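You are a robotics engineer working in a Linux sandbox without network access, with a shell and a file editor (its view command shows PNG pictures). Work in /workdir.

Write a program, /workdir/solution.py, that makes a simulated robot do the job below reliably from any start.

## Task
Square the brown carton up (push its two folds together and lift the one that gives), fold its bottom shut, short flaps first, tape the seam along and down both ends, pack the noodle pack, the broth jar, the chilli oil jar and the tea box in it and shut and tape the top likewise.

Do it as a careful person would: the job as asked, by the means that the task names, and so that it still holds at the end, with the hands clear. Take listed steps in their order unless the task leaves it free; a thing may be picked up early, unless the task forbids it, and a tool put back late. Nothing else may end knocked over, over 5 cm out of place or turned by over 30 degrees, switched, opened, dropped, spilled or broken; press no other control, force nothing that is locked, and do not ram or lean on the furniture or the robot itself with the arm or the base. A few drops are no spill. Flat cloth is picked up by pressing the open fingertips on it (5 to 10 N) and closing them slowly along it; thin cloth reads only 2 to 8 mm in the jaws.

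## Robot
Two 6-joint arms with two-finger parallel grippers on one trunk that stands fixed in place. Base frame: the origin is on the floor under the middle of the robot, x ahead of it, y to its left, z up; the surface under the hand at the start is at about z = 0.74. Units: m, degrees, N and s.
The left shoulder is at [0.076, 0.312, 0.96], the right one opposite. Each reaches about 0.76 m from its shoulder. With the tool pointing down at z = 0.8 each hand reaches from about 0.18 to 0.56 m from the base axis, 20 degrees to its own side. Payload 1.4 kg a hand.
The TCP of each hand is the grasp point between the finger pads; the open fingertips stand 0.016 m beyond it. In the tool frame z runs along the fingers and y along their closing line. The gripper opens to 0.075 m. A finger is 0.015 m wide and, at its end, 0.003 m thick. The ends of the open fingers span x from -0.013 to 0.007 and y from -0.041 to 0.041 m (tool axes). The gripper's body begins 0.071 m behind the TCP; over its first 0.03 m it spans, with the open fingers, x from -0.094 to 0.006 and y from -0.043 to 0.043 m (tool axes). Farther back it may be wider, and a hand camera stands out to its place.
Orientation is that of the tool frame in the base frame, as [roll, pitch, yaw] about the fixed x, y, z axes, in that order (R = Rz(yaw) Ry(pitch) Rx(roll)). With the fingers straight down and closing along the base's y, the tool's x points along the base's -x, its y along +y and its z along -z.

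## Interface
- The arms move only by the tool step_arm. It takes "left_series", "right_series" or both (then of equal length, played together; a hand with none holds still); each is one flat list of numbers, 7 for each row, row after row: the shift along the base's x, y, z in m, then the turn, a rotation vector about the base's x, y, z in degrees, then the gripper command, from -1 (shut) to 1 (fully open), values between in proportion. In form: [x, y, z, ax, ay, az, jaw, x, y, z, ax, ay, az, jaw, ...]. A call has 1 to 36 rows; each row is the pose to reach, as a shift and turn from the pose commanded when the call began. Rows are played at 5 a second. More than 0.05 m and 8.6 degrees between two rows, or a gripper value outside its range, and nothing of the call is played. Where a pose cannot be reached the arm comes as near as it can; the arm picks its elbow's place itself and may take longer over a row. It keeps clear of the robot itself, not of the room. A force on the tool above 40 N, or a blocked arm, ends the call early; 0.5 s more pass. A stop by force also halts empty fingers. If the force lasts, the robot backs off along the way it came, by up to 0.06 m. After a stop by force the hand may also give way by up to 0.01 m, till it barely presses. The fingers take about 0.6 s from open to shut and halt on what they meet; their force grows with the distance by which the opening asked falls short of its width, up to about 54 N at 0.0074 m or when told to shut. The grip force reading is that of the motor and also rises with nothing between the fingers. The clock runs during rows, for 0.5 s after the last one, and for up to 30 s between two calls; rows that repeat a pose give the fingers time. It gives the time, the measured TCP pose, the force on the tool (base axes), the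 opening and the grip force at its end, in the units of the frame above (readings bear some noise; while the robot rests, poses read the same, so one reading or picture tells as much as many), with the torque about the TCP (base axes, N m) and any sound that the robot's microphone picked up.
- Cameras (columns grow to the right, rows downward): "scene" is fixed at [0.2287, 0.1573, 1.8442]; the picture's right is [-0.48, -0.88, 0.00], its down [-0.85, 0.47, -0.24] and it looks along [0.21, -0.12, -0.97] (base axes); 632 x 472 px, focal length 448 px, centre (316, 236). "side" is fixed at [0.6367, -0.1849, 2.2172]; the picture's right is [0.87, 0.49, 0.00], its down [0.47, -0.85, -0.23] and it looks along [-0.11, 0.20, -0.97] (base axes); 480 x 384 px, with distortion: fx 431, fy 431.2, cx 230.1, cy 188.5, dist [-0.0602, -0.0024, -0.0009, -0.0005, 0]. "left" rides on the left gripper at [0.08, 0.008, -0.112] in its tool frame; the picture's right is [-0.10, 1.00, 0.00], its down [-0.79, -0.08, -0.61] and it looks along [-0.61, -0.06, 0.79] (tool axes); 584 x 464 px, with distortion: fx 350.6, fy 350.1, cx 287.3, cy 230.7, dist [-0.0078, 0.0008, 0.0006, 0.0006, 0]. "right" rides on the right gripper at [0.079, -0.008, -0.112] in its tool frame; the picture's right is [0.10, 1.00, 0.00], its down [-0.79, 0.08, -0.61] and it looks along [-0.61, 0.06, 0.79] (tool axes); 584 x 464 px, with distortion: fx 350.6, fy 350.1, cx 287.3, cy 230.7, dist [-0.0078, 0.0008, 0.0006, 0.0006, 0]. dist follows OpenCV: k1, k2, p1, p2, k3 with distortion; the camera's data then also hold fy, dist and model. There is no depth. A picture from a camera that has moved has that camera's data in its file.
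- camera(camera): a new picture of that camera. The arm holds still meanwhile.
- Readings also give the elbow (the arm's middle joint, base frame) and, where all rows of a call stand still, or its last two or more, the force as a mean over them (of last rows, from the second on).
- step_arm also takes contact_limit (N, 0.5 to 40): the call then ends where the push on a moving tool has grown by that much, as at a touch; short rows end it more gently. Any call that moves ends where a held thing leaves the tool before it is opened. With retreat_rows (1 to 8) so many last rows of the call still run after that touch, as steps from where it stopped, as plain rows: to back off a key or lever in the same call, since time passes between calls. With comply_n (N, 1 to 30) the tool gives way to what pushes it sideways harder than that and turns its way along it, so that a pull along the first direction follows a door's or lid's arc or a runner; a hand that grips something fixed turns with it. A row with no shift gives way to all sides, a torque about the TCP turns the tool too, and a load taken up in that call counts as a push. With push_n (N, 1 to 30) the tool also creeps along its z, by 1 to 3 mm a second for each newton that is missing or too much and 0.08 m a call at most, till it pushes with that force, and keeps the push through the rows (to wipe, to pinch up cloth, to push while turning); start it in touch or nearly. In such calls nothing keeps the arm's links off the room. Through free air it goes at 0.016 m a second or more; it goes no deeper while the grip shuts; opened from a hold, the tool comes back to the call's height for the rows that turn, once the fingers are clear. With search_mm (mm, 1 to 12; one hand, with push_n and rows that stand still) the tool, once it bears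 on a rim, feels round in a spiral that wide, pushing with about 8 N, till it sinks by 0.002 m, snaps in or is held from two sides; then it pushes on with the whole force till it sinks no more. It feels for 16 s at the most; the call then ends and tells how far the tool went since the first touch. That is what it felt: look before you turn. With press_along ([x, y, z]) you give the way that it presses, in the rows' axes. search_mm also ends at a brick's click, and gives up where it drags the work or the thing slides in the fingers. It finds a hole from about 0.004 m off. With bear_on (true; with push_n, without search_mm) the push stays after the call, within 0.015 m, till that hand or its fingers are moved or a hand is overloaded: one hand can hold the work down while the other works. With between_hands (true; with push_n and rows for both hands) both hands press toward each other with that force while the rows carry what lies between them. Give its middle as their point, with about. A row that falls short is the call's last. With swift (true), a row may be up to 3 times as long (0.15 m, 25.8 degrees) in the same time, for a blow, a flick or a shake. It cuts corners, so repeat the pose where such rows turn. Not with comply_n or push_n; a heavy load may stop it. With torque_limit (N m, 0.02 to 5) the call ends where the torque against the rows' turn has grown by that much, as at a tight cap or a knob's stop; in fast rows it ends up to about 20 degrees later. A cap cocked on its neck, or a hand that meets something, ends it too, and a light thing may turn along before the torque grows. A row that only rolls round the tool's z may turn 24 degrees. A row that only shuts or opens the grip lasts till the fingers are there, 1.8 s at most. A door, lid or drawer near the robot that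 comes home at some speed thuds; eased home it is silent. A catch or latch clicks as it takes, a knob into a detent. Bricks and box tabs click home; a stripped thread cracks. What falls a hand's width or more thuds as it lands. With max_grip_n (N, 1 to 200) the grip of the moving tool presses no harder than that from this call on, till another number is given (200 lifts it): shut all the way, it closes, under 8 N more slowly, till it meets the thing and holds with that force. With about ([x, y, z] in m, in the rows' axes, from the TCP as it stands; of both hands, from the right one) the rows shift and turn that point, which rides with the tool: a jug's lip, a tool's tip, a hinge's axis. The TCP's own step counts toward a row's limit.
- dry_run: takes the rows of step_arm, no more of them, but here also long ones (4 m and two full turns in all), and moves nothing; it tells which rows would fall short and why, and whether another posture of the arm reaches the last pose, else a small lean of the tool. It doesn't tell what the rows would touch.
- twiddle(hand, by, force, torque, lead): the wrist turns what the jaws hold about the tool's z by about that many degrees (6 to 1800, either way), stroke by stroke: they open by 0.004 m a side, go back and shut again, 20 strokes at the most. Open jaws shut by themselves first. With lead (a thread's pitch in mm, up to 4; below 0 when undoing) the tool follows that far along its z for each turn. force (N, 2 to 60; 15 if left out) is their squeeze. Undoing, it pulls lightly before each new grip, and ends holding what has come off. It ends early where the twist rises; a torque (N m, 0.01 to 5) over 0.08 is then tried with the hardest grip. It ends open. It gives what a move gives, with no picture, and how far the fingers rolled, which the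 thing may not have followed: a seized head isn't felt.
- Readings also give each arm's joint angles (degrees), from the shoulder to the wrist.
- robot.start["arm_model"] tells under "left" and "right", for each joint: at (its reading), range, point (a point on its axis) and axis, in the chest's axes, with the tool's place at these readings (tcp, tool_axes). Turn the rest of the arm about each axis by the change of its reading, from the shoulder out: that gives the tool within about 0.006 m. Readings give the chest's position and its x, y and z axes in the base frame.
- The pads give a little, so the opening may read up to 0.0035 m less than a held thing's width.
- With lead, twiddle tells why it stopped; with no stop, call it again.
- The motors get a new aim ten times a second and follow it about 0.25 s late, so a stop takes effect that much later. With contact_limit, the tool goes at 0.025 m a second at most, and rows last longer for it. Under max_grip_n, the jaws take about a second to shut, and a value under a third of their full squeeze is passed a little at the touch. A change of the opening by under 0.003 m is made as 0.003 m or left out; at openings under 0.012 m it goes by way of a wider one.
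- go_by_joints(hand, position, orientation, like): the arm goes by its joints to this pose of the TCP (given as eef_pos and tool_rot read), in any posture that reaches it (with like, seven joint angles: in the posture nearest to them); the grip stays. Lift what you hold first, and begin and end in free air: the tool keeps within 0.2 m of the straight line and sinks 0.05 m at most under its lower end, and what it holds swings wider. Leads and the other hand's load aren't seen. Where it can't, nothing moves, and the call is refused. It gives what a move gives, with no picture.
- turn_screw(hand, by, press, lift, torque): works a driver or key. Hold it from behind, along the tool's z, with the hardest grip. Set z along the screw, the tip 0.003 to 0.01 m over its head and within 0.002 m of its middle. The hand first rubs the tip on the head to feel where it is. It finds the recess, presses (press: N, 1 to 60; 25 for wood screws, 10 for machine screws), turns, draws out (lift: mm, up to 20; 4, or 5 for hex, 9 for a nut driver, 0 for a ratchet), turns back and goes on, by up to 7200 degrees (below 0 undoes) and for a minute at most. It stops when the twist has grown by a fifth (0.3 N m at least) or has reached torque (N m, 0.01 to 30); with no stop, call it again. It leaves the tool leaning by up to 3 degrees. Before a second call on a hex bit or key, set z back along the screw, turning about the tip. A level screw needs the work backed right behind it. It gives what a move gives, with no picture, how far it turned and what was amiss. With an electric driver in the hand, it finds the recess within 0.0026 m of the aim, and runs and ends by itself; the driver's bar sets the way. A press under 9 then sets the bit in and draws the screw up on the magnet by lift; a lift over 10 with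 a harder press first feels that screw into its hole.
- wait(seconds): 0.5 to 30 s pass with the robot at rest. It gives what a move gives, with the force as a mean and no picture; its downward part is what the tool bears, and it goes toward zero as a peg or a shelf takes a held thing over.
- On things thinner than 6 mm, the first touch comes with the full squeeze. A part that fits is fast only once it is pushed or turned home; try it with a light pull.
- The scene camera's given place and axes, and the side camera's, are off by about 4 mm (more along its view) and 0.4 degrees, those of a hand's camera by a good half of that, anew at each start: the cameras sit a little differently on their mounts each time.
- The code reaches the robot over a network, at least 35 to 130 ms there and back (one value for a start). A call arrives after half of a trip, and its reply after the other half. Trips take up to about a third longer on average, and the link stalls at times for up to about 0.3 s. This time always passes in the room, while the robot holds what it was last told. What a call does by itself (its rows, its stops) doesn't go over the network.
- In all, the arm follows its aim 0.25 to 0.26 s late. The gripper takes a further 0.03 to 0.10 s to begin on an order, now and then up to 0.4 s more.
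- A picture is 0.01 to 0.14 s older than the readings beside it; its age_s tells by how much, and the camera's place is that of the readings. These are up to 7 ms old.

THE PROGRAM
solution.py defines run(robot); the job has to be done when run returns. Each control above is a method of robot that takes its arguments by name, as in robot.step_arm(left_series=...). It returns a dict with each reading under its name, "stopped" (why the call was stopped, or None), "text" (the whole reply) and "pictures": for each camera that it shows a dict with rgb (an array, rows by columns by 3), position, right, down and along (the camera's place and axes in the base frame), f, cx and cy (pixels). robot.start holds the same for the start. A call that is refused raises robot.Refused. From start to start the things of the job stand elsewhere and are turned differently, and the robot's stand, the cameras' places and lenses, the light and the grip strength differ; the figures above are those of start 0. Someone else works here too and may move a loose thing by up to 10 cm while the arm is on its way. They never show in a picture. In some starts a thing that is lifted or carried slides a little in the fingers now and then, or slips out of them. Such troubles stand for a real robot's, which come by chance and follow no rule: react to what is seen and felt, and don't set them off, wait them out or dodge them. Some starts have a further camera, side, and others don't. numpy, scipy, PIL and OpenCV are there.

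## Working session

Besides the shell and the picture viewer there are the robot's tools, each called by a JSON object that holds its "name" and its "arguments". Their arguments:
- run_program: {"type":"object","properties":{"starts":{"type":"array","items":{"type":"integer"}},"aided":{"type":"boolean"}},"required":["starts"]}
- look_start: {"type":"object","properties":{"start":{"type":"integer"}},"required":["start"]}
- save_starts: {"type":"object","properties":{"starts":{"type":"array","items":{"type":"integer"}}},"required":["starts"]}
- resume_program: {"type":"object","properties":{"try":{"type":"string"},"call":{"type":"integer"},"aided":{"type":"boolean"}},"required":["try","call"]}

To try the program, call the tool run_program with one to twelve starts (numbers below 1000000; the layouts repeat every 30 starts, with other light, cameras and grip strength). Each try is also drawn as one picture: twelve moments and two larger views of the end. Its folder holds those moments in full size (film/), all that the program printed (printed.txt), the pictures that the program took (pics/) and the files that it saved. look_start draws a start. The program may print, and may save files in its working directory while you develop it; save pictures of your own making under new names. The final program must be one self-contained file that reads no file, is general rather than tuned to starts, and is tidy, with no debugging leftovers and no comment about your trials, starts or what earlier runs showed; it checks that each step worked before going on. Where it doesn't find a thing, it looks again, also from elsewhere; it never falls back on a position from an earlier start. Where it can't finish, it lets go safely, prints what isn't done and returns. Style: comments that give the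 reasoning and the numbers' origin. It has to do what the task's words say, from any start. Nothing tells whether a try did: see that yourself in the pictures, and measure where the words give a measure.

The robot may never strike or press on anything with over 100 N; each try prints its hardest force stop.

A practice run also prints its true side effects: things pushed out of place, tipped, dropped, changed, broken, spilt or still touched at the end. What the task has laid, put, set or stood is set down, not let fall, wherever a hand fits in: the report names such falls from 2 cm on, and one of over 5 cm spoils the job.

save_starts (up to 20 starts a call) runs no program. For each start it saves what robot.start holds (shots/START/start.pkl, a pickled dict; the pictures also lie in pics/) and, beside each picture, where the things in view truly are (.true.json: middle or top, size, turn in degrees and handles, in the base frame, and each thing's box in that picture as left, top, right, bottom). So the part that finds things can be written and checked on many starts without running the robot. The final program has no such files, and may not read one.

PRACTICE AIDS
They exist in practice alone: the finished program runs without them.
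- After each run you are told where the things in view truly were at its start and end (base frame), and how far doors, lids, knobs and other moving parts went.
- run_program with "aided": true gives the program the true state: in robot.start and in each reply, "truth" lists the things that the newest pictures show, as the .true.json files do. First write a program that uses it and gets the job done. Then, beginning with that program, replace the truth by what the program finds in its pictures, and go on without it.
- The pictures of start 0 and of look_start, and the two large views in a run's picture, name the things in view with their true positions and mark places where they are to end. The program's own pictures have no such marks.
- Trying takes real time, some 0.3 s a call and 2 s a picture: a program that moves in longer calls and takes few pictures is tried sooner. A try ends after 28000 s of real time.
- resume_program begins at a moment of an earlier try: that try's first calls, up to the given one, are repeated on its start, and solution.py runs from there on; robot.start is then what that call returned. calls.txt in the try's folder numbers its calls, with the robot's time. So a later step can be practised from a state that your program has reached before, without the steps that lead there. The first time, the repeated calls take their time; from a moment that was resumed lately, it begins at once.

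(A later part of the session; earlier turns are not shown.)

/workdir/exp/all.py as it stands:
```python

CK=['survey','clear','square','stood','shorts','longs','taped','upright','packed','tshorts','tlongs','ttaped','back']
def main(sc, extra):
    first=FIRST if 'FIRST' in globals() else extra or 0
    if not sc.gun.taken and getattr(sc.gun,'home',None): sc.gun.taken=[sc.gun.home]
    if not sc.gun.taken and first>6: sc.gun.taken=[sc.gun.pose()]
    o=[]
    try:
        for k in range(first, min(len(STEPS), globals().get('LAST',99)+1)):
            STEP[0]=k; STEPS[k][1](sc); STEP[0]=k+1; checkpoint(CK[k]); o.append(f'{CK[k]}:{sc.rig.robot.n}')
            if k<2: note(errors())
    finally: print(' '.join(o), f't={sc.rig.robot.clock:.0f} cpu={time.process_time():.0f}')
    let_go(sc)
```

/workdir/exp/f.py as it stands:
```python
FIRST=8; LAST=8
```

{"name": "resume_program", "arguments": {"try": "090_start159", "call": 418, "aided": true}}

```text
start 159: the program ran to its end; ended at 1155 s after 191 calls; force stops 0; side effects: none; picture: runs/094_start159/film.png
truly, at the start (base frame, m): noodle pack middle [0.414, 0.301, 0.761], turned -66.0 degrees; brown carton inside top [0.481, 0.079, 0.813], turned -114.0 degrees; broth jar middle [0.43, -0.247, 0.773], turned 56.0 degrees; chilli oil jar middle [0.649, -0.144, 0.769], turned 29.0 degrees; tea box middle [0.571, 0.25, 0.77], turned -2.0 degrees; brown carton right bottom flap middle [0.372, -0.07, 0.744], turned to -0.0 degrees (shut 90.0, open 0.0); brown carton back bottom flap middle [0.385, -0.032, 0.751], turned to 0.0 degrees (shut 90.0, open 0.0); brown carton back wall middle [0.46, -0.065, 0.751], turned to 178.0 degrees (shut 90.0, open 0.0); brown carton front bottom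 flap middle [0.443, 0.096, 0.742], turned to 0.0 degrees (shut 90.0, open 0.0); brown carton left bottom flap middle [0.463, 0.131, 0.748], turned to 0.0 degrees (shut 90.0, open 0.0); brown carton back top flap middle [0.534, -0.099, 0.751], turned to 0.0 degrees (shut 90.0, open 0.0); brown carton left wall middle [0.534, 0.099, 0.748], turned to 2.0 degrees (shut 90.0, open 0.0); brown carton front top flap middle [0.591, 0.029, 0.742], turned to 0.0 degrees (shut 90.0, open 0.0); brown carton left top flap middle [0.604, 0.067, 0.748], turned to 0.0 degrees (shut 90.0, open 0.0)
truly, at the end (base frame, m): brown carton middle [0.424, 0.002, 0.787], turned -88.0 degrees; noodle pack middle [0.376, 0.018, 0.768], turned -93.0 degrees; brown carton inside top [0.353, 0.0, 0.748], turned -88.0 degrees; broth jar middle [0.35, -0.077, 0.78], turned -35.0 degrees; chilli oil jar middle [0.311, -0.019, 0.775], turned -38.0 degrees; tea box middle [0.311, 0.045, 0.777], turned -89.0 degrees; red tape gun middle [0.415, -0.453, 0.769], turned 179.0 degrees; brown carton left top flap middle [0.349, 0.114, 0.865], turned to 1.3 degrees (shut 90.0, open 0.0); brown carton right top flap middle [0.356, -0.109, 0.865], turned to -0.0 degrees (shut 90.0, open 0.0); brown carton left wall middle [0.349, 0.114, 0.787], turned to 92.3 degrees (shut 90.0, open 0.0); brown carton right wall middle [0.356, -0.109, 0.787], turned to 92.3 degrees (shut 90.0, open 0.0); brown carton back top flap middle [0.281, 0.003, 0.869], turned to 0.0 degrees (shut 90.0, open 0.0); brown carton right bottom flap middle [0.356, -0.074, 0.746], turned to 90.0 degrees (shut 90.0, open 0.0); brown carton left bottom flap middle [0.349, 0.079, 0.746], turned to 90.0 degrees (shut 90.0, open 0.0); brown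 carton front top flap middle [0.424, 0.002, 0.869], turned to 1.0 degrees (shut 90.0, open 0.0)
truly, parts that move: brown carton right bottom flap turns from 90 (shut) to 0 (open) degrees: -0 at the start, -0 to 163.9 on the way, 90 at the end; brown carton back bottom flap turns from 90 (shut) to 0 (open) degrees: 0 at the start, -17.5 to 90.9 on the way, 90.4 at the end; brown carton back wall turns from 90 (shut) to 0 (open) degrees: 178 at the start, 45 to 178 on the way, 87.7 at the end; brown carton front bottom flap turns from 90 (shut) to 0 (open) degrees: 0 at the start, 0 to 90.6 on the way, 90.4 at the end; brown carton left bottom flap turns from 90 (shut) to 0 (open) degrees: 0 at the start, 0 to 162.4 on the way, 90 at the end; brown carton back top flap turns from 90 (shut) to 0 (open) degrees: 0 at the start, -0.6 to 2.2 on the way, 0 at the end; brown carton left wall turns from 90 (shut) to 0 (open) degrees: 2 at the start, 2 to 135 on the way, 92.3 at the end; brown carton front top flap turns from 90 (shut) to 0 (open) degrees: 0 at the start, 0 to 6.9 on the way, 1 at the end
packed:607 t=1152 cpu=20
slack 426r:2 433r:1
```

```bash
cd /workdir && grep -vE "^(broth|chilli|tea|noodle)" runs/094_start159/notes.txt | cut -c1-110 | head -20; echo "" > exp/f.py; ./mk all.py
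```

```text
(420) upright [353, 0, -88, 90, 90, 90, 90, 90, 0, 0, 0, 0] shear 92 in [0.353, 0.0, 0.748] -88.0 lb=90 rb=91 
  (432) STOP stopped in row 4 (right hand): the held thing left the tool; the commanded pose is now the measur
(443) upright [353, 0, -88, 90, 90, 90, 90, 90, 0, 0, 0, 0] shear 92 in [0.353, 0.0, 0.748] -88.0 fb=90 rb=91 
(453) upright [353, 1, -88, 90, 90, 90, 90, 90, 0, 0, 0, 0] shear 92 in [0.353, 0.0, 0.748] -88.0 fb=90 rb=91 
(463) upright [353, 1, -88, 90, 90, 90, 90, 90, 0, 0, 0, 0] shear 92 in [0.353, 0.0, 0.748] -88.0 fb=90 rb=91 
(480) upright [353, 1, -88, 90, 90, 90, 90, 90, 0, 0, 0, 0] shear 92 in [0.353, 0.0, 0.748] -88.0 bb=90 fb=90 
(493) upright [353, 1, -88, 90, 90, 90, 90, 90, 0, 0, 0, 0] shear 92 in [0.353, 0.0, 0.748] -88.0 bb=90 fb=90 
moved [-0.412  3.913  0.   ] (499) upright [353, 4, -88, 90, 90, 90, 90, 90, 0, 0, 0, 0] shear 92 in [0.353, 0
released [ -8.  -2. -10.] 0.0609  92 in [0.353, 0.0, 0.748] -88.0 bb=90 fb=90 lb=90 rb=90
sight side 1.0
in slot broth jar 0.0
== bro call 517 t=1006 cpu=13
(519) upright [353, 1, -88, 90, 90, 90, 90, 90, 0, 0, 0, 0] shear 92 in [0.353, 0.0, 0.748] -88.0 lb=90 rb=90 
(529) upright [353, -1, -89, 90, 90, 90, 90, 90, 0, 0, 0, 0] shear 92 in [0.353, 0.0, 0.748] -88.0 bb=90 fb=90
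(547) upright [353, 1, -88, 90, 90, 90, 90, 90, 0, 0, 0, 0] shear 92 in [0.353, 0.0, 0.748] -88.0 bb=90 fb=90 
(559) upright [353, 1, -88, 90, 90, 90, 90, 90, 0, 0, 0, 0] shear 92 in [0.353, 0.0, 0.748] -88.0 bb=90 fb=90 
moved [0.321 0.034 0.   ] (565) upright [354, 1, -90, 90, 90, 90, 90, 90, 0, 0, 0, 0] shear 92 in [0.353, 0.0,
released [-5. -1. -6.] 0.0533  92 in [0.353, 0.0, 0.748] -88.0 bb=90 fb=90 lb=90 rb=90
sight side 1.0
in slot chilli oil jar 0.08
```

{"name": "run_program", "arguments": {"starts": [158,161,162,163,164,165,166,167,168,169,170,171], "aided": true}}

```text
start 158: the program ran to its end; ended at 1208 s after 647 calls; force stops 0; side effects: none; picture: runs/095_start158/film.png
truly, at the start (base frame, m): brown carton middle [0.464, -0.006, 0.742], turned -108.0 degrees; noodle pack middle [0.472, 0.235, 0.761], turned 154.0 degrees; brown carton inside top [0.426, 0.006, 0.813], turned -108.0 degrees; broth jar middle [0.714, -0.299, 0.773], turned 90.0 degrees; chilli oil jar middle [0.319, -0.308, 0.769], turned 107.0 degrees; tea box middle [0.641, 0.062, 0.77], turned -159.0 degrees; brown carton back bottom flap middle [0.343, -0.114, 0.751], turned to 0.0 degrees (shut 90.0, open 0.0); brown carton back wall middle [0.421, -0.139, 0.751], turned to 178.0 degrees (shut 90.0, open 0.0); brown carton back top flap middle [0.498, -0.164, 0.751], turned to 0.0 degrees (shut 90.0, open 0.0); brown carton left bottom flap middle [0.403, 0.056, 0.748], turned to 0.0 degrees (shut 90.0, open 0.0); brown carton front bottom flap middle [0.387, 0.019, 0.742], turned to 0.0 degrees (shut 90.0, open 0.0); brown carton left wall middle [0.476, 0.032, 0.748], turned to 2.0 degrees (shut 90.0, open 0.0); brown carton front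 top flap middle [0.541, -0.031, 0.742], turned to 0.0 degrees (shut 90.0, open 0.0); brown carton left top flap middle [0.55, 0.008, 0.748], turned to 0.0 degrees (shut 90.0, open 0.0)
truly, at the end (base frame, m): brown carton middle [0.506, 0.021, 0.787], turned -29.0 degrees; brown carton back wall middle [0.431, -0.102, 0.787], turned to 87.5 degrees (shut 90.0, open 0.0); brown carton back top flap middle [0.449, -0.071, 0.833], turned to 90.3 degrees (shut 90.0, open 0.0); brown carton right top flap middle [0.536, -0.076, 0.829], turned to 90.0 degrees (shut 90.0, open 0.0); brown carton left top flap middle [0.401, -0.005, 0.829], turned to 90.0 degrees (shut 90.0, open 0.0)
truly, parts that move: brown carton back bottom flap turns from 90 (shut) to 0 (open) degrees: 0 at the start, -18.1 to 91 on the way, 90 at the end; brown carton back wall turns from 90 (shut) to 0 (open) degrees: 178 at the start, 45 to 178 on the way, 87.5 at the end; brown carton back top flap turns from 90 (shut) to 0 (open) degrees: 0 at the start, -1 to 90.3 on the way, 90.3 at the end; brown carton left bottom flap turns from 90 (shut) to 0 (open) degrees: 0 at the start, 0 to 163.5 on the way, 89.8 at the end; brown carton front bottom flap turns from 90 (shut) to 0 (open) degrees: 0 at the start, -0.1 to 90.6 on the way, 90 at the end; brown carton left wall turns from 90 (shut) to 0 (open) degrees: 2 at the start, 2 to 135 on the way, 92.5 at the end; brown carton front top flap turns from 90 (shut) to 0 (open) degrees: 0 at the start, 0 to 90.4 on the way, 90.3 at the end; brown carton left top flap turns from 90 (shut) to 0 (open) degrees: 0 at the start, 0 to 104.7 on the way, 90 at the end
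survey:45 clear:90 square:122 stood:130 shorts:158 longs:205 taped:279 upright:338 packed:483 tshorts:498 tlongs:550 ttaped:628 back:645 t=1204 cpu=59

start 161: the program ran to its end; ended at 1225 s after 659 calls; force stops 0; side effects: none; picture: runs/095_start161/film.png
truly, at the start (base frame, m): noodle pack middle [0.508, 0.181, 0.761], turned -151.0 degrees; brown carton inside top [0.473, -0.014, 0.813], turned 165.0 degrees; broth jar middle [0.702, -0.092, 0.773], turned -52.0 degrees; chilli oil jar middle [0.469, -0.247, 0.769], turned -166.0 degrees; tea box middle [0.565, 0.315, 0.77], turned 55.0 degrees; red tape gun middle [0.517, -0.434, 0.769], turned 19.0 degrees; brown carton back top flap middle [0.307, -0.095, 0.751], turned to 0.0 degrees (shut 90.0, open 0.0); brown carton front top flap middle [0.442, -0.131, 0.742], turned to 0.0 degrees (shut 90.0, open 0.0); brown carton left top flap middle [0.482, -0.137, 0.748], turned to 0.0 degrees (shut 90.0, open 0.0)
truly, at the end (base frame, m): brown carton middle [0.517, 0.02, 0.787], turned -30.0 degrees; red tape gun middle [0.527, -0.427, 0.769], turned 20.0 degrees; brown carton back wall middle [0.439, -0.101, 0.787], turned to 87.5 degrees (shut 90.0, open 0.0); brown carton back top flap middle [0.457, -0.07, 0.833], turned to 90.3 degrees (shut 90.0, open 0.0); brown carton right top flap middle [0.545, -0.078, 0.829], turned to 90.0 degrees (shut 90.0, open 0.0); brown carton left top flap middle [0.411, -0.003, 0.829], turned to 90.0 degrees (shut 90.0, open 0.0)
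truly, parts that move: brown carton back top flap turns from 90 (shut) to 0 (open) degrees: 0 at the start, -0.2 to 90.3 on the way, 90.3 at the end; brown carton front top flap turns from 90 (shut) to 0 (open) degrees: 0 at the start, -0.7 to 90.4 on the way, 90.3 at the end; brown carton left top flap turns from 90 (shut) to 0 (open) degrees: 0 at the start, 0 to 106.6 on the way, 90 at the end; brown carton back bottom flap turns from 90 (shut) to 0 (open) degrees: 0 at the start, -16.6 to 90.9 on the way, 90 at the end; brown carton back wall turns from 90 (shut) to 0 (open) degrees: 178 at the start, 45 to 178 on the way, 87.5 at the end; brown carton front bottom flap turns from 90 (shut) to 0 (open) degrees: 0 at the start, -0.1 to 90.6 on the way, 90 at the end; brown carton left bottom flap turns from 90 (shut) to 0 (open) degrees: 0 at the start, 0 to 162.7 on the way, 89.9 at the end; brown carton left wall turns from 90 (shut) to 0 (open) degrees: 2 at the start, 2 to 135 on the way, 92.5 at the end
survey:46 clear:99 square:142 stood:149 shorts:179 longs:224 taped:291 upright:353 packed:495 tshorts:510 tlongs:562 ttaped:638 back:657 t=1221 cpu=58
slack 181l:1

start 162: the program ran to its end; ended at 1213 s after 663 calls; force stops 0; side effects: none; picture: runs/095_start162/film.png
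truly, at the start (base frame, m): noodle pack middle [0.476, 0.274, 0.761], turned 170.0 degrees; brown carton inside top [0.317, -0.109, 0.813], turned -86.0 degrees; broth jar middle [0.598, 0.008, 0.773], turned 108.0 degrees; chilli oil jar middle [0.69, -0.345, 0.769], turned 19.0 degrees; tea box middle [0.688, 0.245, 0.77], turned -68.0 degrees; brown carton back wall middle [0.367, -0.245, 0.751], turned to 178.0 degrees (shut 90.0, open 0.0); brown carton back bottom flap middle [0.286, -0.251, 0.751], turned to 0.0 degrees (shut 90.0, open 0.0); brown carton back top flap middle [0.448, -0.239, 0.751], turned to 0.0 degrees (shut 90.0, open 0.0); brown carton front bottom flap middle [0.275, -0.112, 0.742], turned to 0.0 degrees (shut 90.0, open 0.0); brown carton left wall middle [0.353, -0.066, 0.748], turned to 2.0 degrees (shut 90.0, open 0.0); brown carton left bottom flap middle [0.276, -0.072, 0.748], turned to 0.0 degrees (shut 90.0, open 0.0); brown carton front top flap middle [0.437, -0.1, 0.742], turned to 0.0 degrees (shut 90.0, open 0.0); brown carton left top flap middle [0.43, -0.06, 0.748], turned to 0.0 degrees (shut 90.0, open 0.0); red tape gun middle [0.435, -0.458, 0.769], turned 5.0 degrees
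truly, at the end (base frame, m): brown carton middle [0.52, 0.019, 0.787], turned -32.0 degrees; red tape gun middle [0.437, -0.458, 0.769], turned 4.0 degrees; brown carton back wall middle [0.441, -0.1, 0.787], turned to 88.1 degrees (shut 90.0, open 0.0); brown carton back top flap middle [0.46, -0.07, 0.833], turned to 90.3 degrees (shut 90.0, open 0.0); brown carton right top flap middle [0.546, -0.079, 0.829], turned to 90.0 degrees (shut 90.0, open 0.0)
truly, parts that move: brown carton back wall turns from 90 (shut) to 0 (open) degrees: 178 at the start, 45 to 178 on the way, 88.1 at the end; brown carton back bottom flap turns from 90 (shut) to 0 (open) degrees: 0 at the start, -14.9 to 90.9 on the way, 90 at the end; brown carton back top flap turns from 90 (shut) to 0 (open) degrees: 0 at the start, -1.4 to 90.4 on the way, 90.3 at the end; brown carton front bottom flap turns from 90 (shut) to 0 (open) degrees: 0 at the start, 0 to 90.7 on the way, 90 at the end; brown carton left wall turns from 90 (shut) to 0 (open) degrees: 2 at the start, 2 to 135 on the way, 91.9 at the end; brown carton left bottom flap turns from 90 (shut) to 0 (open) degrees: 0 at the start, 0 to 163.2 on the way, 89.7 at the end; brown carton front top flap turns from 90 (shut) to 0 (open) degrees: 0 at the start, -0.3 to 90.4 on the way, 90.3 at the end; brown carton left top flap turns from 90 (shut) to 0 (open) degrees: 0 at the start, 0 to 105.8 on the way, 90 at the end
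survey:45 clear:73 square:129 stood:137 shorts:165 longs:211 taped:271 upright:336 packed:492 tshorts:508 tlongs:560 ttaped:636 back:661 t=1209 cpu=50
slack 460l:0

start 163: the program ran to its end; ended at 1394 s after 759 calls; force stops 0; side effects: none; picture: runs/095_start163/film.png
truly, at the start (base frame, m): noodle pack middle [0.35, 0.31, 0.761], turned 17.0 degrees; brown carton inside top [0.499, 0.112, 0.813], turned -165.0 degrees; broth jar middle [0.485, -0.206, 0.773], turned 42.0 degrees; chilli oil jar middle [0.711, -0.144, 0.769], turned -132.0 degrees; tea box middle [0.639, 0.348, 0.77], turned 161.0 degrees; brown carton back bottom flap middle [0.353, 0.117, 0.751], turned to 0.0 degrees (shut 90.0, open 0.0); brown carton right bottom flap middle [0.315, 0.102, 0.744], turned to -0.0 degrees (shut 90.0, open 0.0); brown carton front bottom flap middle [0.488, 0.153, 0.742], turned to 0.0 degrees (shut 90.0, open 0.0); brown carton back wall middle [0.374, 0.038, 0.751], turned to 178.0 degrees (shut 90.0, open 0.0); brown carton left bottom flap middle [0.528, 0.159, 0.748], turned to 0.0 degrees (shut 90.0, open 0.0); red tape gun middle [0.597, -0.405, 0.769], turned 7.0 degrees; brown carton left wall middle [0.548, 0.084, 0.748], turned to 2.0 degrees (shut 90.0, open 0.0); brown carton back top flap middle [0.395, -0.041, 0.751], turned to 0.0 degrees (shut 90.0, open 0.0); brown carton right top flap middle [0.355, -0.047, 0.744], turned to -0.0 degrees (shut 90.0, open 0.0); brown carton front top flap middle [0.53, -0.005, 0.742], turned to 0.0 degrees (shut 90.0, open 0.0); brown carton left top flap middle [0.568, 0.009, 0.748], turned to 0.0 degrees (shut 90.0, open 0.0)
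truly, at the end (base frame, m): brown carton middle [0.52, 0.023, 0.787], turned -30.0 degrees; brown carton back wall middle [0.444, -0.099, 0.787], turned to 87.8 degrees (shut 90.0, open 0.0); brown carton back top flap middle [0.462, -0.068, 0.833], turned to 90.3 degrees (shut 90.0, open 0.0); red tape gun middle [0.617, -0.405, 0.769], turned 9.0 degrees; brown carton left wall middle [0.385, 0.017, 0.787], turned to 92.2 degrees (shut 90.0, open 0.0); brown carton right top flap middle [0.549, -0.075, 0.829], turned to 90.0 degrees (shut 90.0, open 0.0); brown carton left top flap middle [0.415, -0.002, 0.829], turned to 90.0 degrees (shut 90.0, open 0.0)
truly, parts that move: brown carton back bottom flap turns from 90 (shut) to 0 (open) degrees: 0 at the start, -15.5 to 90.9 on the way, 90 at the end; brown carton right bottom flap turns from 90 (shut) to 0 (open) degrees: -0 at the start, -0 to 162.3 on the way, 89.8 at the end; brown carton front bottom flap turns from 90 (shut) to 0 (open) degrees: 0 at the start, -1.4 to 90.6 on the way, 90 at the end; brown carton back wall turns from 90 (shut) to 0 (open) degrees: 178 at the start, 45 to 178 on the way, 87.8 at the end; brown carton left bottom flap turns from 90 (shut) to 0 (open) degrees: 0 at the start, 0 to 162.2 on the way, 89.7 at the end; brown carton left wall turns from 90 (shut) to 0 (open) degrees: 2 at the start, 2 to 135 on the way, 92.2 at the end; brown carton back top flap turns from 90 (shut) to 0 (open) degrees: 0 at the start, -0.6 to 90.3 on the way, 90.3 at the end; brown carton right top flap turns from 90 (shut) to 0 (open) degrees: -0 at the start, -0.2 to 105.2 on the way, 90 at the end
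  (666) STOP stopped in row 6 (left hand): the arm was blocked (hand on something outside); the commanded pose is now the m
survey:46 clear:89 square:151 stood:159 shorts:188 longs:234 taped:300 upright:359 packed:498 tshorts:515 tlongs:571 ttaped:733 back:757 t=1390 cpu=59
slack 334r:2

start 164: the program ran to its end; ended at 1244 s after 663 calls; force stops 0; side effects: none; picture: runs/095_start164/film.png
truly, at the start (base frame, m): noodle pack middle [0.52, 0.389, 0.761], turned -94.0 degrees; brown carton inside top [0.544, 0.147, 0.813], turned 155.0 degrees; broth jar middle [0.472, -0.12, 0.773], turned 109.0 degrees; chilli oil jar middle [0.657, -0.098, 0.769], turned -44.0 degrees; tea box middle [0.62, 0.395, 0.77], turned 103.0 degrees; brown carton right bottom flap middle [0.396, 0.256, 0.744], turned to -0.0 degrees (shut 90.0, open 0.0); brown carton back bottom flap middle [0.434, 0.243, 0.751], turned to 0.0 degrees (shut 90.0, open 0.0); brown carton right wall middle [0.363, 0.186, 0.744], turned to 2.0 degrees (shut 90.0, open 0.0)
truly, at the end (base frame, m): brown carton middle [0.522, 0.019, 0.787], turned -31.0 degrees; brown carton back wall middle [0.442, -0.101, 0.787], turned to 87.4 degrees (shut 90.0, open 0.0); brown carton back top flap middle [0.461, -0.07, 0.833], turned to 90.3 degrees (shut 90.0, open 0.0)
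truly, parts that move: brown carton right bottom flap turns from 90 (shut) to 0 (open) degrees: -0 at the start, -0.1 to 162.6 on the way, 89.7 at the end; brown carton back bottom flap turns from 90 (shut) to 0 (open) degrees: 0 at the start, -16.5 to 90.9 on the way, 90 at the end; brown carton right wall turns from 90 (shut) to 0 (open) degrees: 2 at the start, 2 to 135 on the way, 92.6 at the end; brown carton back wall turns from 90 (shut) to 0 (open) degrees: 178 at the start, 45 to 178 on the way, 87.4 at the end; brown carton right top flap turns from 90 (shut) to 0 (open) degrees: -0 at the start, -0.1 to 103.7 on the way, 90 at the end; brown carton back top flap turns from 90 (shut) to 0 (open) degrees: 0 at the start, -0.8 to 90.3 on the way, 90.3 at the end; brown carton front bottom flap turns from 90 (shut) to 0 (open) degrees: 0 at the start, 0 to 90.6 on the way, 90 at the end; brown carton left bottom flap turns from 90 (shut) to 0 (open) degrees: 0 at the start, 0 to 162.7 on the way, 89.7 at the end
survey:47 clear:84 square:137 stood:145 shorts:173 longs:228 taped:294 upright:360 packed:505 tshorts:520 tlongs:571 ttaped:641 back:661 t=1240 cpu=52

start 165: the program ran to its end; ended at 1284 s after 713 calls; force stops 0; side effects: none; picture: runs/095_start165/film.png
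truly, at the start (base frame, m): brown carton middle [0.449, 0.086, 0.742], turned -65.0 degrees; noodle pack middle [0.467, 0.285, 0.761], turned 29.0 degrees; brown carton inside top [0.413, 0.069, 0.813], turned -65.0 degrees; broth jar middle [0.675, 0.016, 0.773], turned 65.0 degrees; chilli oil jar middle [0.517, -0.244, 0.769], turned -36.0 degrees; tea box middle [0.639, 0.272, 0.77], turned -28.0 degrees; brown carton left bottom flap middle [0.362, 0.089, 0.748], turned to 0.0 degrees (shut 90.0, open 0.0); brown carton left wall middle [0.432, 0.122, 0.748], turned to 2.0 degrees (shut 90.0, open 0.0); brown carton front bottom flap middle [0.375, 0.051, 0.742], turned to 0.0 degrees (shut 90.0, open 0.0); brown carton back bottom flap middle [0.434, -0.075, 0.751], turned to 0.0 degrees (shut 90.0, open 0.0); brown carton left top flap middle [0.502, 0.155, 0.748], turned to 0.0 degrees (shut 90.0, open 0.0); brown carton right bottom flap middle [0.455, -0.11, 0.744], turned to -0.0 degrees (shut 90.0, open 0.0); brown carton front top flap middle [0.522, 0.12, 0.742], turned to 0.0 degrees (shut 90.0, open 0.0); brown carton back wall middle [0.508, -0.041, 0.751], turned to 178.0 degrees (shut 90.0, open 0.0); brown carton back top flap middle [0.582, -0.006, 0.751], turned to 0.0 degrees (shut 90.0, open 0.0)
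truly, at the end (base frame, m): brown carton middle [0.517, 0.022, 0.787], turned -31.0 degrees; red tape gun middle [0.509, -0.395, 0.769], turned 18.0 degrees; brown carton back wall middle [0.439, -0.098, 0.787], turned to 87.7 degrees (shut 90.0, open 0.0); brown carton back top flap middle [0.457, -0.067, 0.833], turned to 90.3 degrees (shut 90.0, open 0.0)
truly, parts that move: brown carton left bottom flap turns from 90 (shut) to 0 (open) degrees: 0 at the start, 0 to 163.2 on the way, 89.9 at the end; brown carton left wall turns from 90 (shut) to 0 (open) degrees: 2 at the start, 2 to 135 on the way, 92.3 at the end; brown carton front bottom flap turns from 90 (shut) to 0 (open) degrees: 0 at the start, 0 to 90.6 on the way, 90 at the end; brown carton back bottom flap turns from 90 (shut) to 0 (open) degrees: 0 at the start, -15 to 90.9 on the way, 90 at the end; brown carton left top flap turns from 90 (shut) to 0 (open) degrees: 0 at the start, 0 to 106.6 on the way, 90 at the end; brown carton right bottom flap turns from 90 (shut) to 0 (open) degrees: -0 at the start, -0.1 to 162.7 on the way, 89.7 at the end; brown carton front top flap turns from 90 (shut) to 0 (open) degrees: 0 at the start, 0 to 90.4 on the way, 90.3 at the end; brown carton back wall turns from 90 (shut) to 0 (open) degrees: 178 at the start, 45 to 178 on the way, 87.7 at the end
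survey:47 clear:100 square:141 stood:149 shorts:177 longs:226 taped:292 upright:352 packed:540 tshorts:555 tlongs:612 ttaped:684 back:711 t=1280 cpu=55
slack 179l:1 279l:-90 317l:1 320l:2 333l:2 392r:-1

start 166: the program ran to its end; ended at 1190 s after 646 calls; force stops 0; side effects: none; picture: runs/095_start166/film.png
truly, at the start (base frame, m): noodle pack middle [0.331, 0.332, 0.761], turned 160.0 degrees; brown carton inside top [0.473, -0.009, 0.813], turned 150.0 degrees; broth jar middle [0.442, -0.238, 0.773], turned 91.0 degrees; chilli oil jar middle [0.523, -0.239, 0.769], turned -40.0 degrees; tea box middle [0.636, 0.339, 0.77], turned -116.0 degrees; brown carton right bottom flap middle [0.337, 0.115, 0.744], turned to -0.0 degrees (shut 90.0, open 0.0); brown carton back bottom flap middle [0.374, 0.098, 0.751], turned to 0.0 degrees (shut 90.0, open 0.0); brown carton right wall middle [0.298, 0.049, 0.744], turned to 2.0 degrees (shut 90.0, open 0.0); brown carton back wall middle [0.332, 0.028, 0.751], turned to 178.0 degrees (shut 90.0, open 0.0); brown carton back top flap middle [0.291, -0.042, 0.751], turned to 0.0 degrees (shut 90.0, open 0.0); brown carton front bottom flap middle [0.494, 0.027, 0.742], turned to 0.0 degrees (shut 90.0, open 0.0); brown carton left bottom flap middle [0.527, 0.004, 0.748], turned to 0.0 degrees (shut 90.0, open 0.0); brown carton left wall middle [0.488, -0.063, 0.748], turned to 2.0 degrees (shut 90.0, open 0.0); brown carton front top flap middle [0.412, -0.113, 0.742], turned to 0.0 degrees (shut 90.0, open 0.0); brown carton left top flap middle [0.448, -0.13, 0.748], turned to 0.0 degrees (shut 90.0, open 0.0); red tape gun middle [0.579, -0.395, 0.769], turned 12.0 degrees
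truly, at the end (base frame, m): brown carton middle [0.519, 0.02, 0.787], turned -32.0 degrees; brown carton back wall middle [0.438, -0.098, 0.787], turned to 87.4 degrees (shut 90.0, open 0.0); red tape gun middle [0.583, -0.387, 0.769], turned 14.0 degrees; brown carton back top flap middle [0.457, -0.068, 0.833], turned to 90.3 degrees (shut 90.0, open 0.0); brown carton right top flap middle [0.544, -0.078, 0.829], turned to 90.0 degrees (shut 90.0, open 0.0); brown carton left wall middle [0.384, 0.02, 0.787], turned to 92.6 degrees (shut 90.0, open 0.0)
truly, parts that move: brown carton right bottom flap turns from 90 (shut) to 0 (open) degrees: -0 at the start, -0.1 to 162.4 on the way, 89.7 at the end; brown carton back bottom flap turns from 90 (shut) to 0 (open) degrees: 0 at the start, -15.1 to 90.9 on the way, 90 at the end; brown carton right wall turns from 90 (shut) to 0 (open) degrees: 2 at the start, 2 to 92.6 on the way, 92.6 at the end; brown carton back wall turns from 90 (shut) to 0 (open) degrees: 178 at the start, 45 to 178 on the way, 87.4 at the end; brown carton back top flap turns from 90 (shut) to 0 (open) degrees: 0 at the start, -0.9 to 90.3 on the way, 90.3 at the end; brown carton front bottom flap turns from 90 (shut) to 0 (open) degrees: 0 at the start, 0 to 90.6 on the way, 90 at the end; brown carton left bottom flap turns from 90 (shut) to 0 (open) degrees: 0 at the start, 0 to 162.7 on the way, 89.7 at the end; brown carton left wall turns from 90 (shut) to 0 (open) degrees: 2 at the start, 2 to 135 on the way, 92.6 at the end
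survey:44 clear:80 square:124 stood:132 shorts:160 longs:205 taped:269 upright:330 packed:483 tshorts:498 tlongs:548 ttaped:622 back:644 t=1186 cpu=55
slack 440l:-90 449l:0

start 167: the program ran to its end; ended at 1242 s after 649 calls; force stops 0; side effects: none; picture: runs/095_start167/film.png
truly, at the start (base frame, m): noodle pack middle [0.467, 0.242, 0.761], turned -165.0 degrees; brown carton inside top [0.538, -0.014, 0.813], turned 160.0 degrees; broth jar middle [0.464, -0.204, 0.773], turned -81.0 degrees; chilli oil jar middle [0.611, -0.28, 0.769], turned 31.0 degrees; tea box middle [0.581, 0.191, 0.77], turned 126.0 degrees; brown carton right wall middle [0.356, 0.011, 0.744], turned to 2.0 degrees (shut 90.0, open 0.0); brown carton right bottom flap middle [0.382, 0.084, 0.744], turned to -0.0 degrees (shut 90.0, open 0.0); brown carton back wall middle [0.393, -0.003, 0.751], turned to 178.0 degrees (shut 90.0, open 0.0); brown carton right top flap middle [0.329, -0.062, 0.744], turned to -0.0 degrees (shut 90.0, open 0.0); brown carton back bottom flap middle [0.421, 0.074, 0.751], turned to 0.0 degrees (shut 90.0, open 0.0); brown carton back top flap middle [0.365, -0.079, 0.751], turned to 0.0 degrees (shut 90.0, open 0.0); brown carton front bottom flap middle [0.553, 0.025, 0.742], turned to 0.0 degrees (shut 90.0, open 0.0); brown carton front top flap middle [0.497, -0.127, 0.742], turned to 0.0 degrees (shut 90.0, open 0.0); red tape gun middle [0.575, -0.472, 0.769], turned 30.0 degrees; brown carton left wall middle [0.562, -0.065, 0.748], turned to 2.0 degrees (shut 90.0, open 0.0); brown carton left bottom flap middle [0.589, 0.008, 0.748], turned to 0.0 degrees (shut 90.0, open 0.0)
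truly, at the end (base frame, m): brown carton middle [0.515, 0.025, 0.787], turned -33.0 degrees; brown carton back wall middle [0.442, -0.099, 0.787], turned to 92.7 degrees (shut 90.0, open 0.0); red tape gun middle [0.586, -0.467, 0.769], turned 30.0 degrees; brown carton back top flap middle [0.461, -0.069, 0.833], turned to 90.3 degrees (shut 90.0, open 0.0); brown carton right top flap middle [0.541, -0.08, 0.829], turned to 90.0 degrees (shut 90.0, open 0.0); brown carton left wall middle [0.384, 0.024, 0.787], turned to 87.3 degrees (shut 90.0, open 0.0); brown carton left top flap middle [0.415, 0.006, 0.829], turned to 90.0 degrees (shut 90.0, open 0.0)
truly, parts that move: brown carton right wall turns from 90 (shut) to 0 (open) degrees: 2 at the start, 2 to 135 on the way, 87.3 at the end; brown carton right bottom flap turns from 90 (shut) to 0 (open) degrees: -0 at the start, -0.1 to 162.4 on the way, 89.7 at the end; brown carton back wall turns from 90 (shut) to 0 (open) degrees: 178 at the start, 45 to 178 on the way, 92.7 at the end; brown carton right top flap turns from 90 (shut) to 0 (open) degrees: -0 at the start, -2.1 to 104.9 on the way, 90 at the end; brown carton back bottom flap turns from 90 (shut) to 0 (open) degrees: 0 at the start, -14.9 to 90.9 on the way, 90 at the end; brown carton back top flap turns from 90 (shut) to 0 (open) degrees: 0 at the start, -0.4 to 90.3 on the way, 90.3 at the end; brown carton front bottom flap turns from 90 (shut) to 0 (open) degrees: 0 at the start, -0.1 to 90.6 on the way, 90 at the end; brown carton front top flap turns from 90 (shut) to 0 (open) degrees: 0 at the start, -0.8 to 90.3 on the way, 90.3 at the end
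survey:46 clear:84 square:134 stood:142 shorts:171 longs:230 taped:305 upright:363 packed:486 tshorts:501 tlongs:552 ttaped:630 back:647 t=1238 cpu=60
slack 0l:2

start 168: the program ran to its end; ended at 1162 s after 628 calls; force stops 0; side effects: none; picture: runs/095_start168/film.png
truly, at the start (base frame, m): brown carton middle [0.46, 0.141, 0.742], turned -88.0 degrees; noodle pack middle [0.333, 0.312, 0.761], turned 81.0 degrees; brown carton inside top [0.421, 0.139, 0.813], turned -88.0 degrees; broth jar middle [0.671, -0.142, 0.773], turned 14.0 degrees; chilli oil jar middle [0.466, -0.176, 0.769], turned 106.0 degrees; tea box middle [0.527, 0.438, 0.77], turned -81.0 degrees; brown carton left bottom flap middle [0.381, 0.178, 0.748], turned to 0.0 degrees (shut 90.0, open 0.0); brown carton front bottom flap middle [0.379, 0.138, 0.742], turned to 0.0 degrees (shut 90.0, open 0.0); brown carton left wall middle [0.459, 0.181, 0.748], turned to 2.0 degrees (shut 90.0, open 0.0); brown carton left top flap middle [0.536, 0.184, 0.748], turned to 0.0 degrees (shut 90.0, open 0.0); red tape gun middle [0.548, -0.378, 0.769], turned -9.0 degrees; brown carton back bottom flap middle [0.385, -0.002, 0.751], turned to 0.0 degrees (shut 90.0, open 0.0); brown carton front top flap middle [0.542, 0.144, 0.742], turned to 0.0 degrees (shut 90.0, open 0.0); brown carton back wall middle [0.466, 0.001, 0.751], turned to 178.0 degrees (shut 90.0, open 0.0); brown carton right bottom flap middle [0.391, -0.042, 0.744], turned to -0.0 degrees (shut 90.0, open 0.0); brown carton right wall middle [0.468, -0.039, 0.744], turned to 2.0 degrees (shut 90.0, open 0.0)
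truly, at the end (base frame, m): brown carton middle [0.518, 0.027, 0.787], turned -30.0 degrees; red tape gun middle [0.545, -0.373, 0.769], turned -9.0 degrees; brown carton back wall middle [0.443, -0.095, 0.787], turned to 88.2 degrees (shut 90.0, open 0.0); brown carton back top flap middle [0.46, -0.064, 0.833], turned to 90.3 degrees (shut 90.0, open 0.0)
truly, parts that move: brown carton left bottom flap turns from 90 (shut) to 0 (open) degrees: 0 at the start, 0 to 162.7 on the way, 89.8 at the end; brown carton front bottom flap turns from 90 (shut) to 0 (open) degrees: 0 at the start, 0 to 90.7 on the way, 90 at the end; brown carton left wall turns from 90 (shut) to 0 (open) degrees: 2 at the start, 2 to 135 on the way, 91.8 at the end; brown carton left top flap turns from 90 (shut) to 0 (open) degrees: 0 at the start, 0 to 106.7 on the way, 90 at the end; brown carton back bottom flap turns from 90 (shut) to 0 (open) degrees: 0 at the start, -17.1 to 90.9 on the way, 90 at the end; brown carton front top flap turns from 90 (shut) to 0 (open) degrees: 0 at the start, 0 to 90.4 on the way, 90.3 at the end; brown carton back wall turns from 90 (shut) to 0 (open) degrees: 178 at the start, 45 to 178 on the way, 88.2 at the end; brown carton right bottom flap turns from 90 (shut) to 0 (open) degrees: -0 at the start, -0.1 to 163.2 on the way, 89.7 at the end
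survey:45 clear:102 square:130 stood:138 shorts:168 longs:214 taped:275 upright:330 packed:476 tshorts:492 tlongs:542 ttaped:608 back:626 t=1158 cpu=58
slack 170l:1

start 169: the program ran to its end; ended at 1249 s after 684 calls; force stops 0; side effects: none; picture: runs/095_start169/film.png
truly, at the start (base frame, m): brown carton middle [0.422, -0.087, 0.742], turned -2.0 degrees; noodle pack middle [0.332, 0.239, 0.761], turned 160.0 degrees; brown carton inside top [0.421, -0.127, 0.813], turned -2.0 degrees; broth jar middle [0.358, -0.261, 0.773], turned 33.0 degrees; chilli oil jar middle [0.6, -0.27, 0.769], turned 34.0 degrees; tea box middle [0.579, 0.298, 0.77], turned 37.0 degrees; brown carton left bottom flap middle [0.38, -0.164, 0.748], turned to 0.0 degrees (shut 90.0, open 0.0); brown carton left top flap middle [0.384, -0.009, 0.748], turned to 0.0 degrees (shut 90.0, open 0.0); brown carton front bottom flap middle [0.42, -0.169, 0.742], turned to 0.0 degrees (shut 90.0, open 0.0); brown carton front top flap middle [0.424, -0.006, 0.742], turned to 0.0 degrees (shut 90.0, open 0.0); brown carton left wall middle [0.382, -0.086, 0.748], turned to 2.0 degrees (shut 90.0, open 0.0); brown carton back bottom flap middle [0.559, -0.172, 0.751], turned to 0.0 degrees (shut 90.0, open 0.0); brown carton back top flap middle [0.564, -0.01, 0.751], turned to 0.0 degrees (shut 90.0, open 0.0); brown carton back wall middle [0.562, -0.091, 0.751], turned to 178.0 degrees (shut 90.0, open 0.0)
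truly, at the end (base frame, m): brown carton middle [0.52, 0.018, 0.787], turned -31.0 degrees; brown carton back wall middle [0.441, -0.102, 0.787], turned to 87.4 degrees (shut 90.0, open 0.0); brown carton back top flap middle [0.459, -0.071, 0.833], turned to 90.3 degrees (shut 90.0, open 0.0); brown carton right top flap middle [0.547, -0.08, 0.829], turned to 90.0 degrees (shut 90.0, open 0.0)
truly, parts that move: brown carton left bottom flap turns from 90 (shut) to 0 (open) degrees: 0 at the start, 0 to 161.4 on the way, 89.9 at the end; brown carton left top flap turns from 90 (shut) to 0 (open) degrees: 0 at the start, 0 to 105.8 on the way, 90 at the end; brown carton front bottom flap turns from 90 (shut) to 0 (open) degrees: 0 at the start, 0 to 90.6 on the way, 90 at the end; brown carton front top flap turns from 90 (shut) to 0 (open) degrees: 0 at the start, -0.9 to 90.3 on the way, 90.3 at the end; brown carton left wall turns from 90 (shut) to 0 (open) degrees: 2 at the start, 2 to 135 on the way, 92.6 at the end; brown carton back bottom flap turns from 90 (shut) to 0 (open) degrees: 0 at the start, -15.2 to 90.9 on the way, 90 at the end; brown carton back top flap turns from 90 (shut) to 0 (open) degrees: 0 at the start, -1.1 to 90.3 on the way, 90.3 at the end; brown carton back wall turns from 90 (shut) to 0 (open) degrees: 178 at the start, 45 to 178 on the way, 87.4 at the end
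survey:48 clear:93 square:147 stood:156 shorts:186 longs:235 taped:305 upright:365 packed:517 tshorts:532 tlongs:586 ttaped:661 back:682 t=1245 cpu=55

start 170: the program ran to its end; ended at 1302 s after 695 calls; force stops 0; side effects: none; picture: runs/095_start170/film.png
truly, at the start (base frame, m): noodle pack middle [0.454, 0.402, 0.761], turned 144.0 degrees; brown carton inside top [0.502, 0.088, 0.813], turned -152.0 degrees; broth jar middle [0.583, -0.096, 0.773], turned 6.0 degrees; chilli oil jar middle [0.469, -0.209, 0.769], turned 135.0 degrees; tea box middle [0.598, 0.322, 0.77], turned -61.0 degrees; brown carton right wall middle [0.362, -0.032, 0.744], turned to 2.0 degrees (shut 90.0, open 0.0); brown carton right bottom flap middle [0.325, 0.036, 0.744], turned to -0.0 degrees (shut 90.0, open 0.0); brown carton back wall middle [0.397, -0.013, 0.751], turned to 178.0 degrees (shut 90.0, open 0.0); brown carton right top flap middle [0.398, -0.1, 0.744], turned to -0.0 degrees (shut 90.0, open 0.0); brown carton back bottom flap middle [0.359, 0.059, 0.751], turned to 0.0 degrees (shut 90.0, open 0.0); brown carton back top flap middle [0.435, -0.085, 0.751], turned to 0.0 degrees (shut 90.0, open 0.0); brown carton front bottom flap middle [0.483, 0.124, 0.742], turned to 0.0 degrees (shut 90.0, open 0.0); brown carton front top flap middle [0.559, -0.019, 0.742], turned to 0.0 degrees (shut 90.0, open 0.0); brown carton left wall middle [0.556, 0.071, 0.748], turned to 2.0 degrees (shut 90.0, open 0.0); brown carton left bottom flap middle [0.52, 0.14, 0.748], turned to 0.0 degrees (shut 90.0, open 0.0); brown carton left top flap middle [0.592, 0.003, 0.748], turned to 0.0 degrees (shut 90.0, open 0.0)
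truly, at the end (base frame, m): brown carton middle [0.517, 0.022, 0.787], turned -29.0 degrees; brown carton back wall middle [0.442, -0.1, 0.787], turned to 87.4 degrees (shut 90.0, open 0.0); brown carton back top flap middle [0.459, -0.069, 0.833], turned to 90.3 degrees (shut 90.0, open 0.0); brown carton right top flap middle [0.547, -0.075, 0.829], turned to 90.0 degrees (shut 90.0, open 0.0); brown carton left top flap middle [0.412, -0.004, 0.829], turned to 90.0 degrees (shut 90.0, open 0.0)
truly, parts that move: brown carton right wall turns from 90 (shut) to 0 (open) degrees: 2 at the start, 2 to 93.1 on the way, 92.6 at the end; brown carton right bottom flap turns from 90 (shut) to 0 (open) degrees: -0 at the start, -0 to 163.4 on the way, 89.7 at the end; brown carton back wall turns from 90 (shut) to 0 (open) degrees: 178 at the start, 45 to 178 on the way, 87.4 at the end; brown carton right top flap turns from 90 (shut) to 0 (open) degrees: -0 at the start, -0.9 to 105.2 on the way, 90 at the end; brown carton back bottom flap turns from 90 (shut) to 0 (open) degrees: 0 at the start, -16.7 to 90.9 on the way, 90 at the end; brown carton back top flap turns from 90 (shut) to 0 (open) degrees: 0 at the start, -1.4 to 90.3 on the way, 90.3 at the end; brown carton front bottom flap turns from 90 (shut) to 0 (open) degrees: 0 at the start, -0.1 to 90.6 on the way, 90 at the end; brown carton front top flap turns from 90 (shut) to 0 (open) degrees: 0 at the start, 0 to 90.4 on the way, 90.3 at the end
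survey:48 clear:104 square:145 stood:153 shorts:181 longs:246 taped:311 upright:369 packed:520 tshorts:537 tlongs:586 ttaped:656 back:693 t=1298 cpu=62
slack 337l:1 340l:2 407r:0

start 171: the program ran to its end; ended at 1225 s after 640 calls; force stops 0; side effects: none; picture: runs/095_start171/film.png
truly, at the start (base frame, m): brown carton middle [0.408, 0.015, 0.742], turned -122.0 degrees; noodle pack middle [0.625, 0.145, 0.761], turned 174.0 degrees; brown carton inside top [0.374, 0.036, 0.813], turned -122.0 degrees; broth jar middle [0.658, -0.233, 0.773], turned -65.0 degrees; chilli oil jar middle [0.572, -0.065, 0.769], turned -175.0 degrees; tea box middle [0.54, 0.249, 0.77], turned 119.0 degrees; brown carton back wall middle [0.333, -0.104, 0.751], turned to 178.0 degrees (shut 90.0, open 0.0); brown carton back bottom flap middle [0.265, -0.06, 0.751], turned to 0.0 degrees (shut 90.0, open 0.0); brown carton back top flap middle [0.402, -0.147, 0.751], turned to 0.0 degrees (shut 90.0, open 0.0); brown carton left bottom flap middle [0.364, 0.09, 0.748], turned to 0.0 degrees (shut 90.0, open 0.0); brown carton front bottom flap middle [0.339, 0.058, 0.742], turned to 0.0 degrees (shut 90.0, open 0.0); brown carton left wall middle [0.429, 0.049, 0.748], turned to 2.0 degrees (shut 90.0, open 0.0); brown carton front top flap middle [0.477, -0.029, 0.742], turned to 0.0 degrees (shut 90.0, open 0.0); brown carton left top flap middle [0.495, 0.007, 0.748], turned to 0.0 degrees (shut 90.0, open 0.0)
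truly, at the end (base frame, m): brown carton middle [0.523, 0.021, 0.787], turned -31.0 degrees; brown carton back wall middle [0.445, -0.099, 0.787], turned to 87.6 degrees (shut 90.0, open 0.0); brown carton back top flap middle [0.463, -0.068, 0.833], turned to 90.3 degrees (shut 90.0, open 0.0); red tape gun middle [0.597, -0.496, 0.769], turned 16.0 degrees
truly, parts that move: brown carton back wall turns from 90 (shut) to 0 (open) degrees: 178 at the start, 45 to 178 on the way, 87.6 at the end; brown carton back bottom flap turns from 90 (shut) to 0 (open) degrees: 0 at the start, -17.2 to 90.9 on the way, 90 at the end; brown carton back top flap turns from 90 (shut) to 0 (open) degrees: 0 at the start, -0.2 to 90.3 on the way, 90.3 at the end; brown carton left bottom flap turns from 90 (shut) to 0 (open) degrees: 0 at the start, 0 to 162.9 on the way, 89.9 at the end; brown carton front bottom flap turns from 90 (shut) to 0 (open) degrees: 0 at the start, 0 to 90.6 on the way, 90 at the end; brown carton left wall turns from 90 (shut) to 0 (open) degrees: 2 at the start, 2 to 135 on the way, 92.4 at the end; brown carton front top flap turns from 90 (shut) to 0 (open) degrees: 0 at the start, 0 to 90.4 on the way, 90.3 at the end; brown carton left top flap turns from 90 (shut) to 0 (open) degrees: 0 at the start, 0 to 106.7 on the way, 90 at the end
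survey:46 clear:88 square:127 stood:135 shorts:162 longs:208 taped:270 upright:338 packed:481 tshorts:497 tlongs:545 ttaped:620 back:638 t=1220 cpu=54
slack 77l:0 221r:2 225r:2
```

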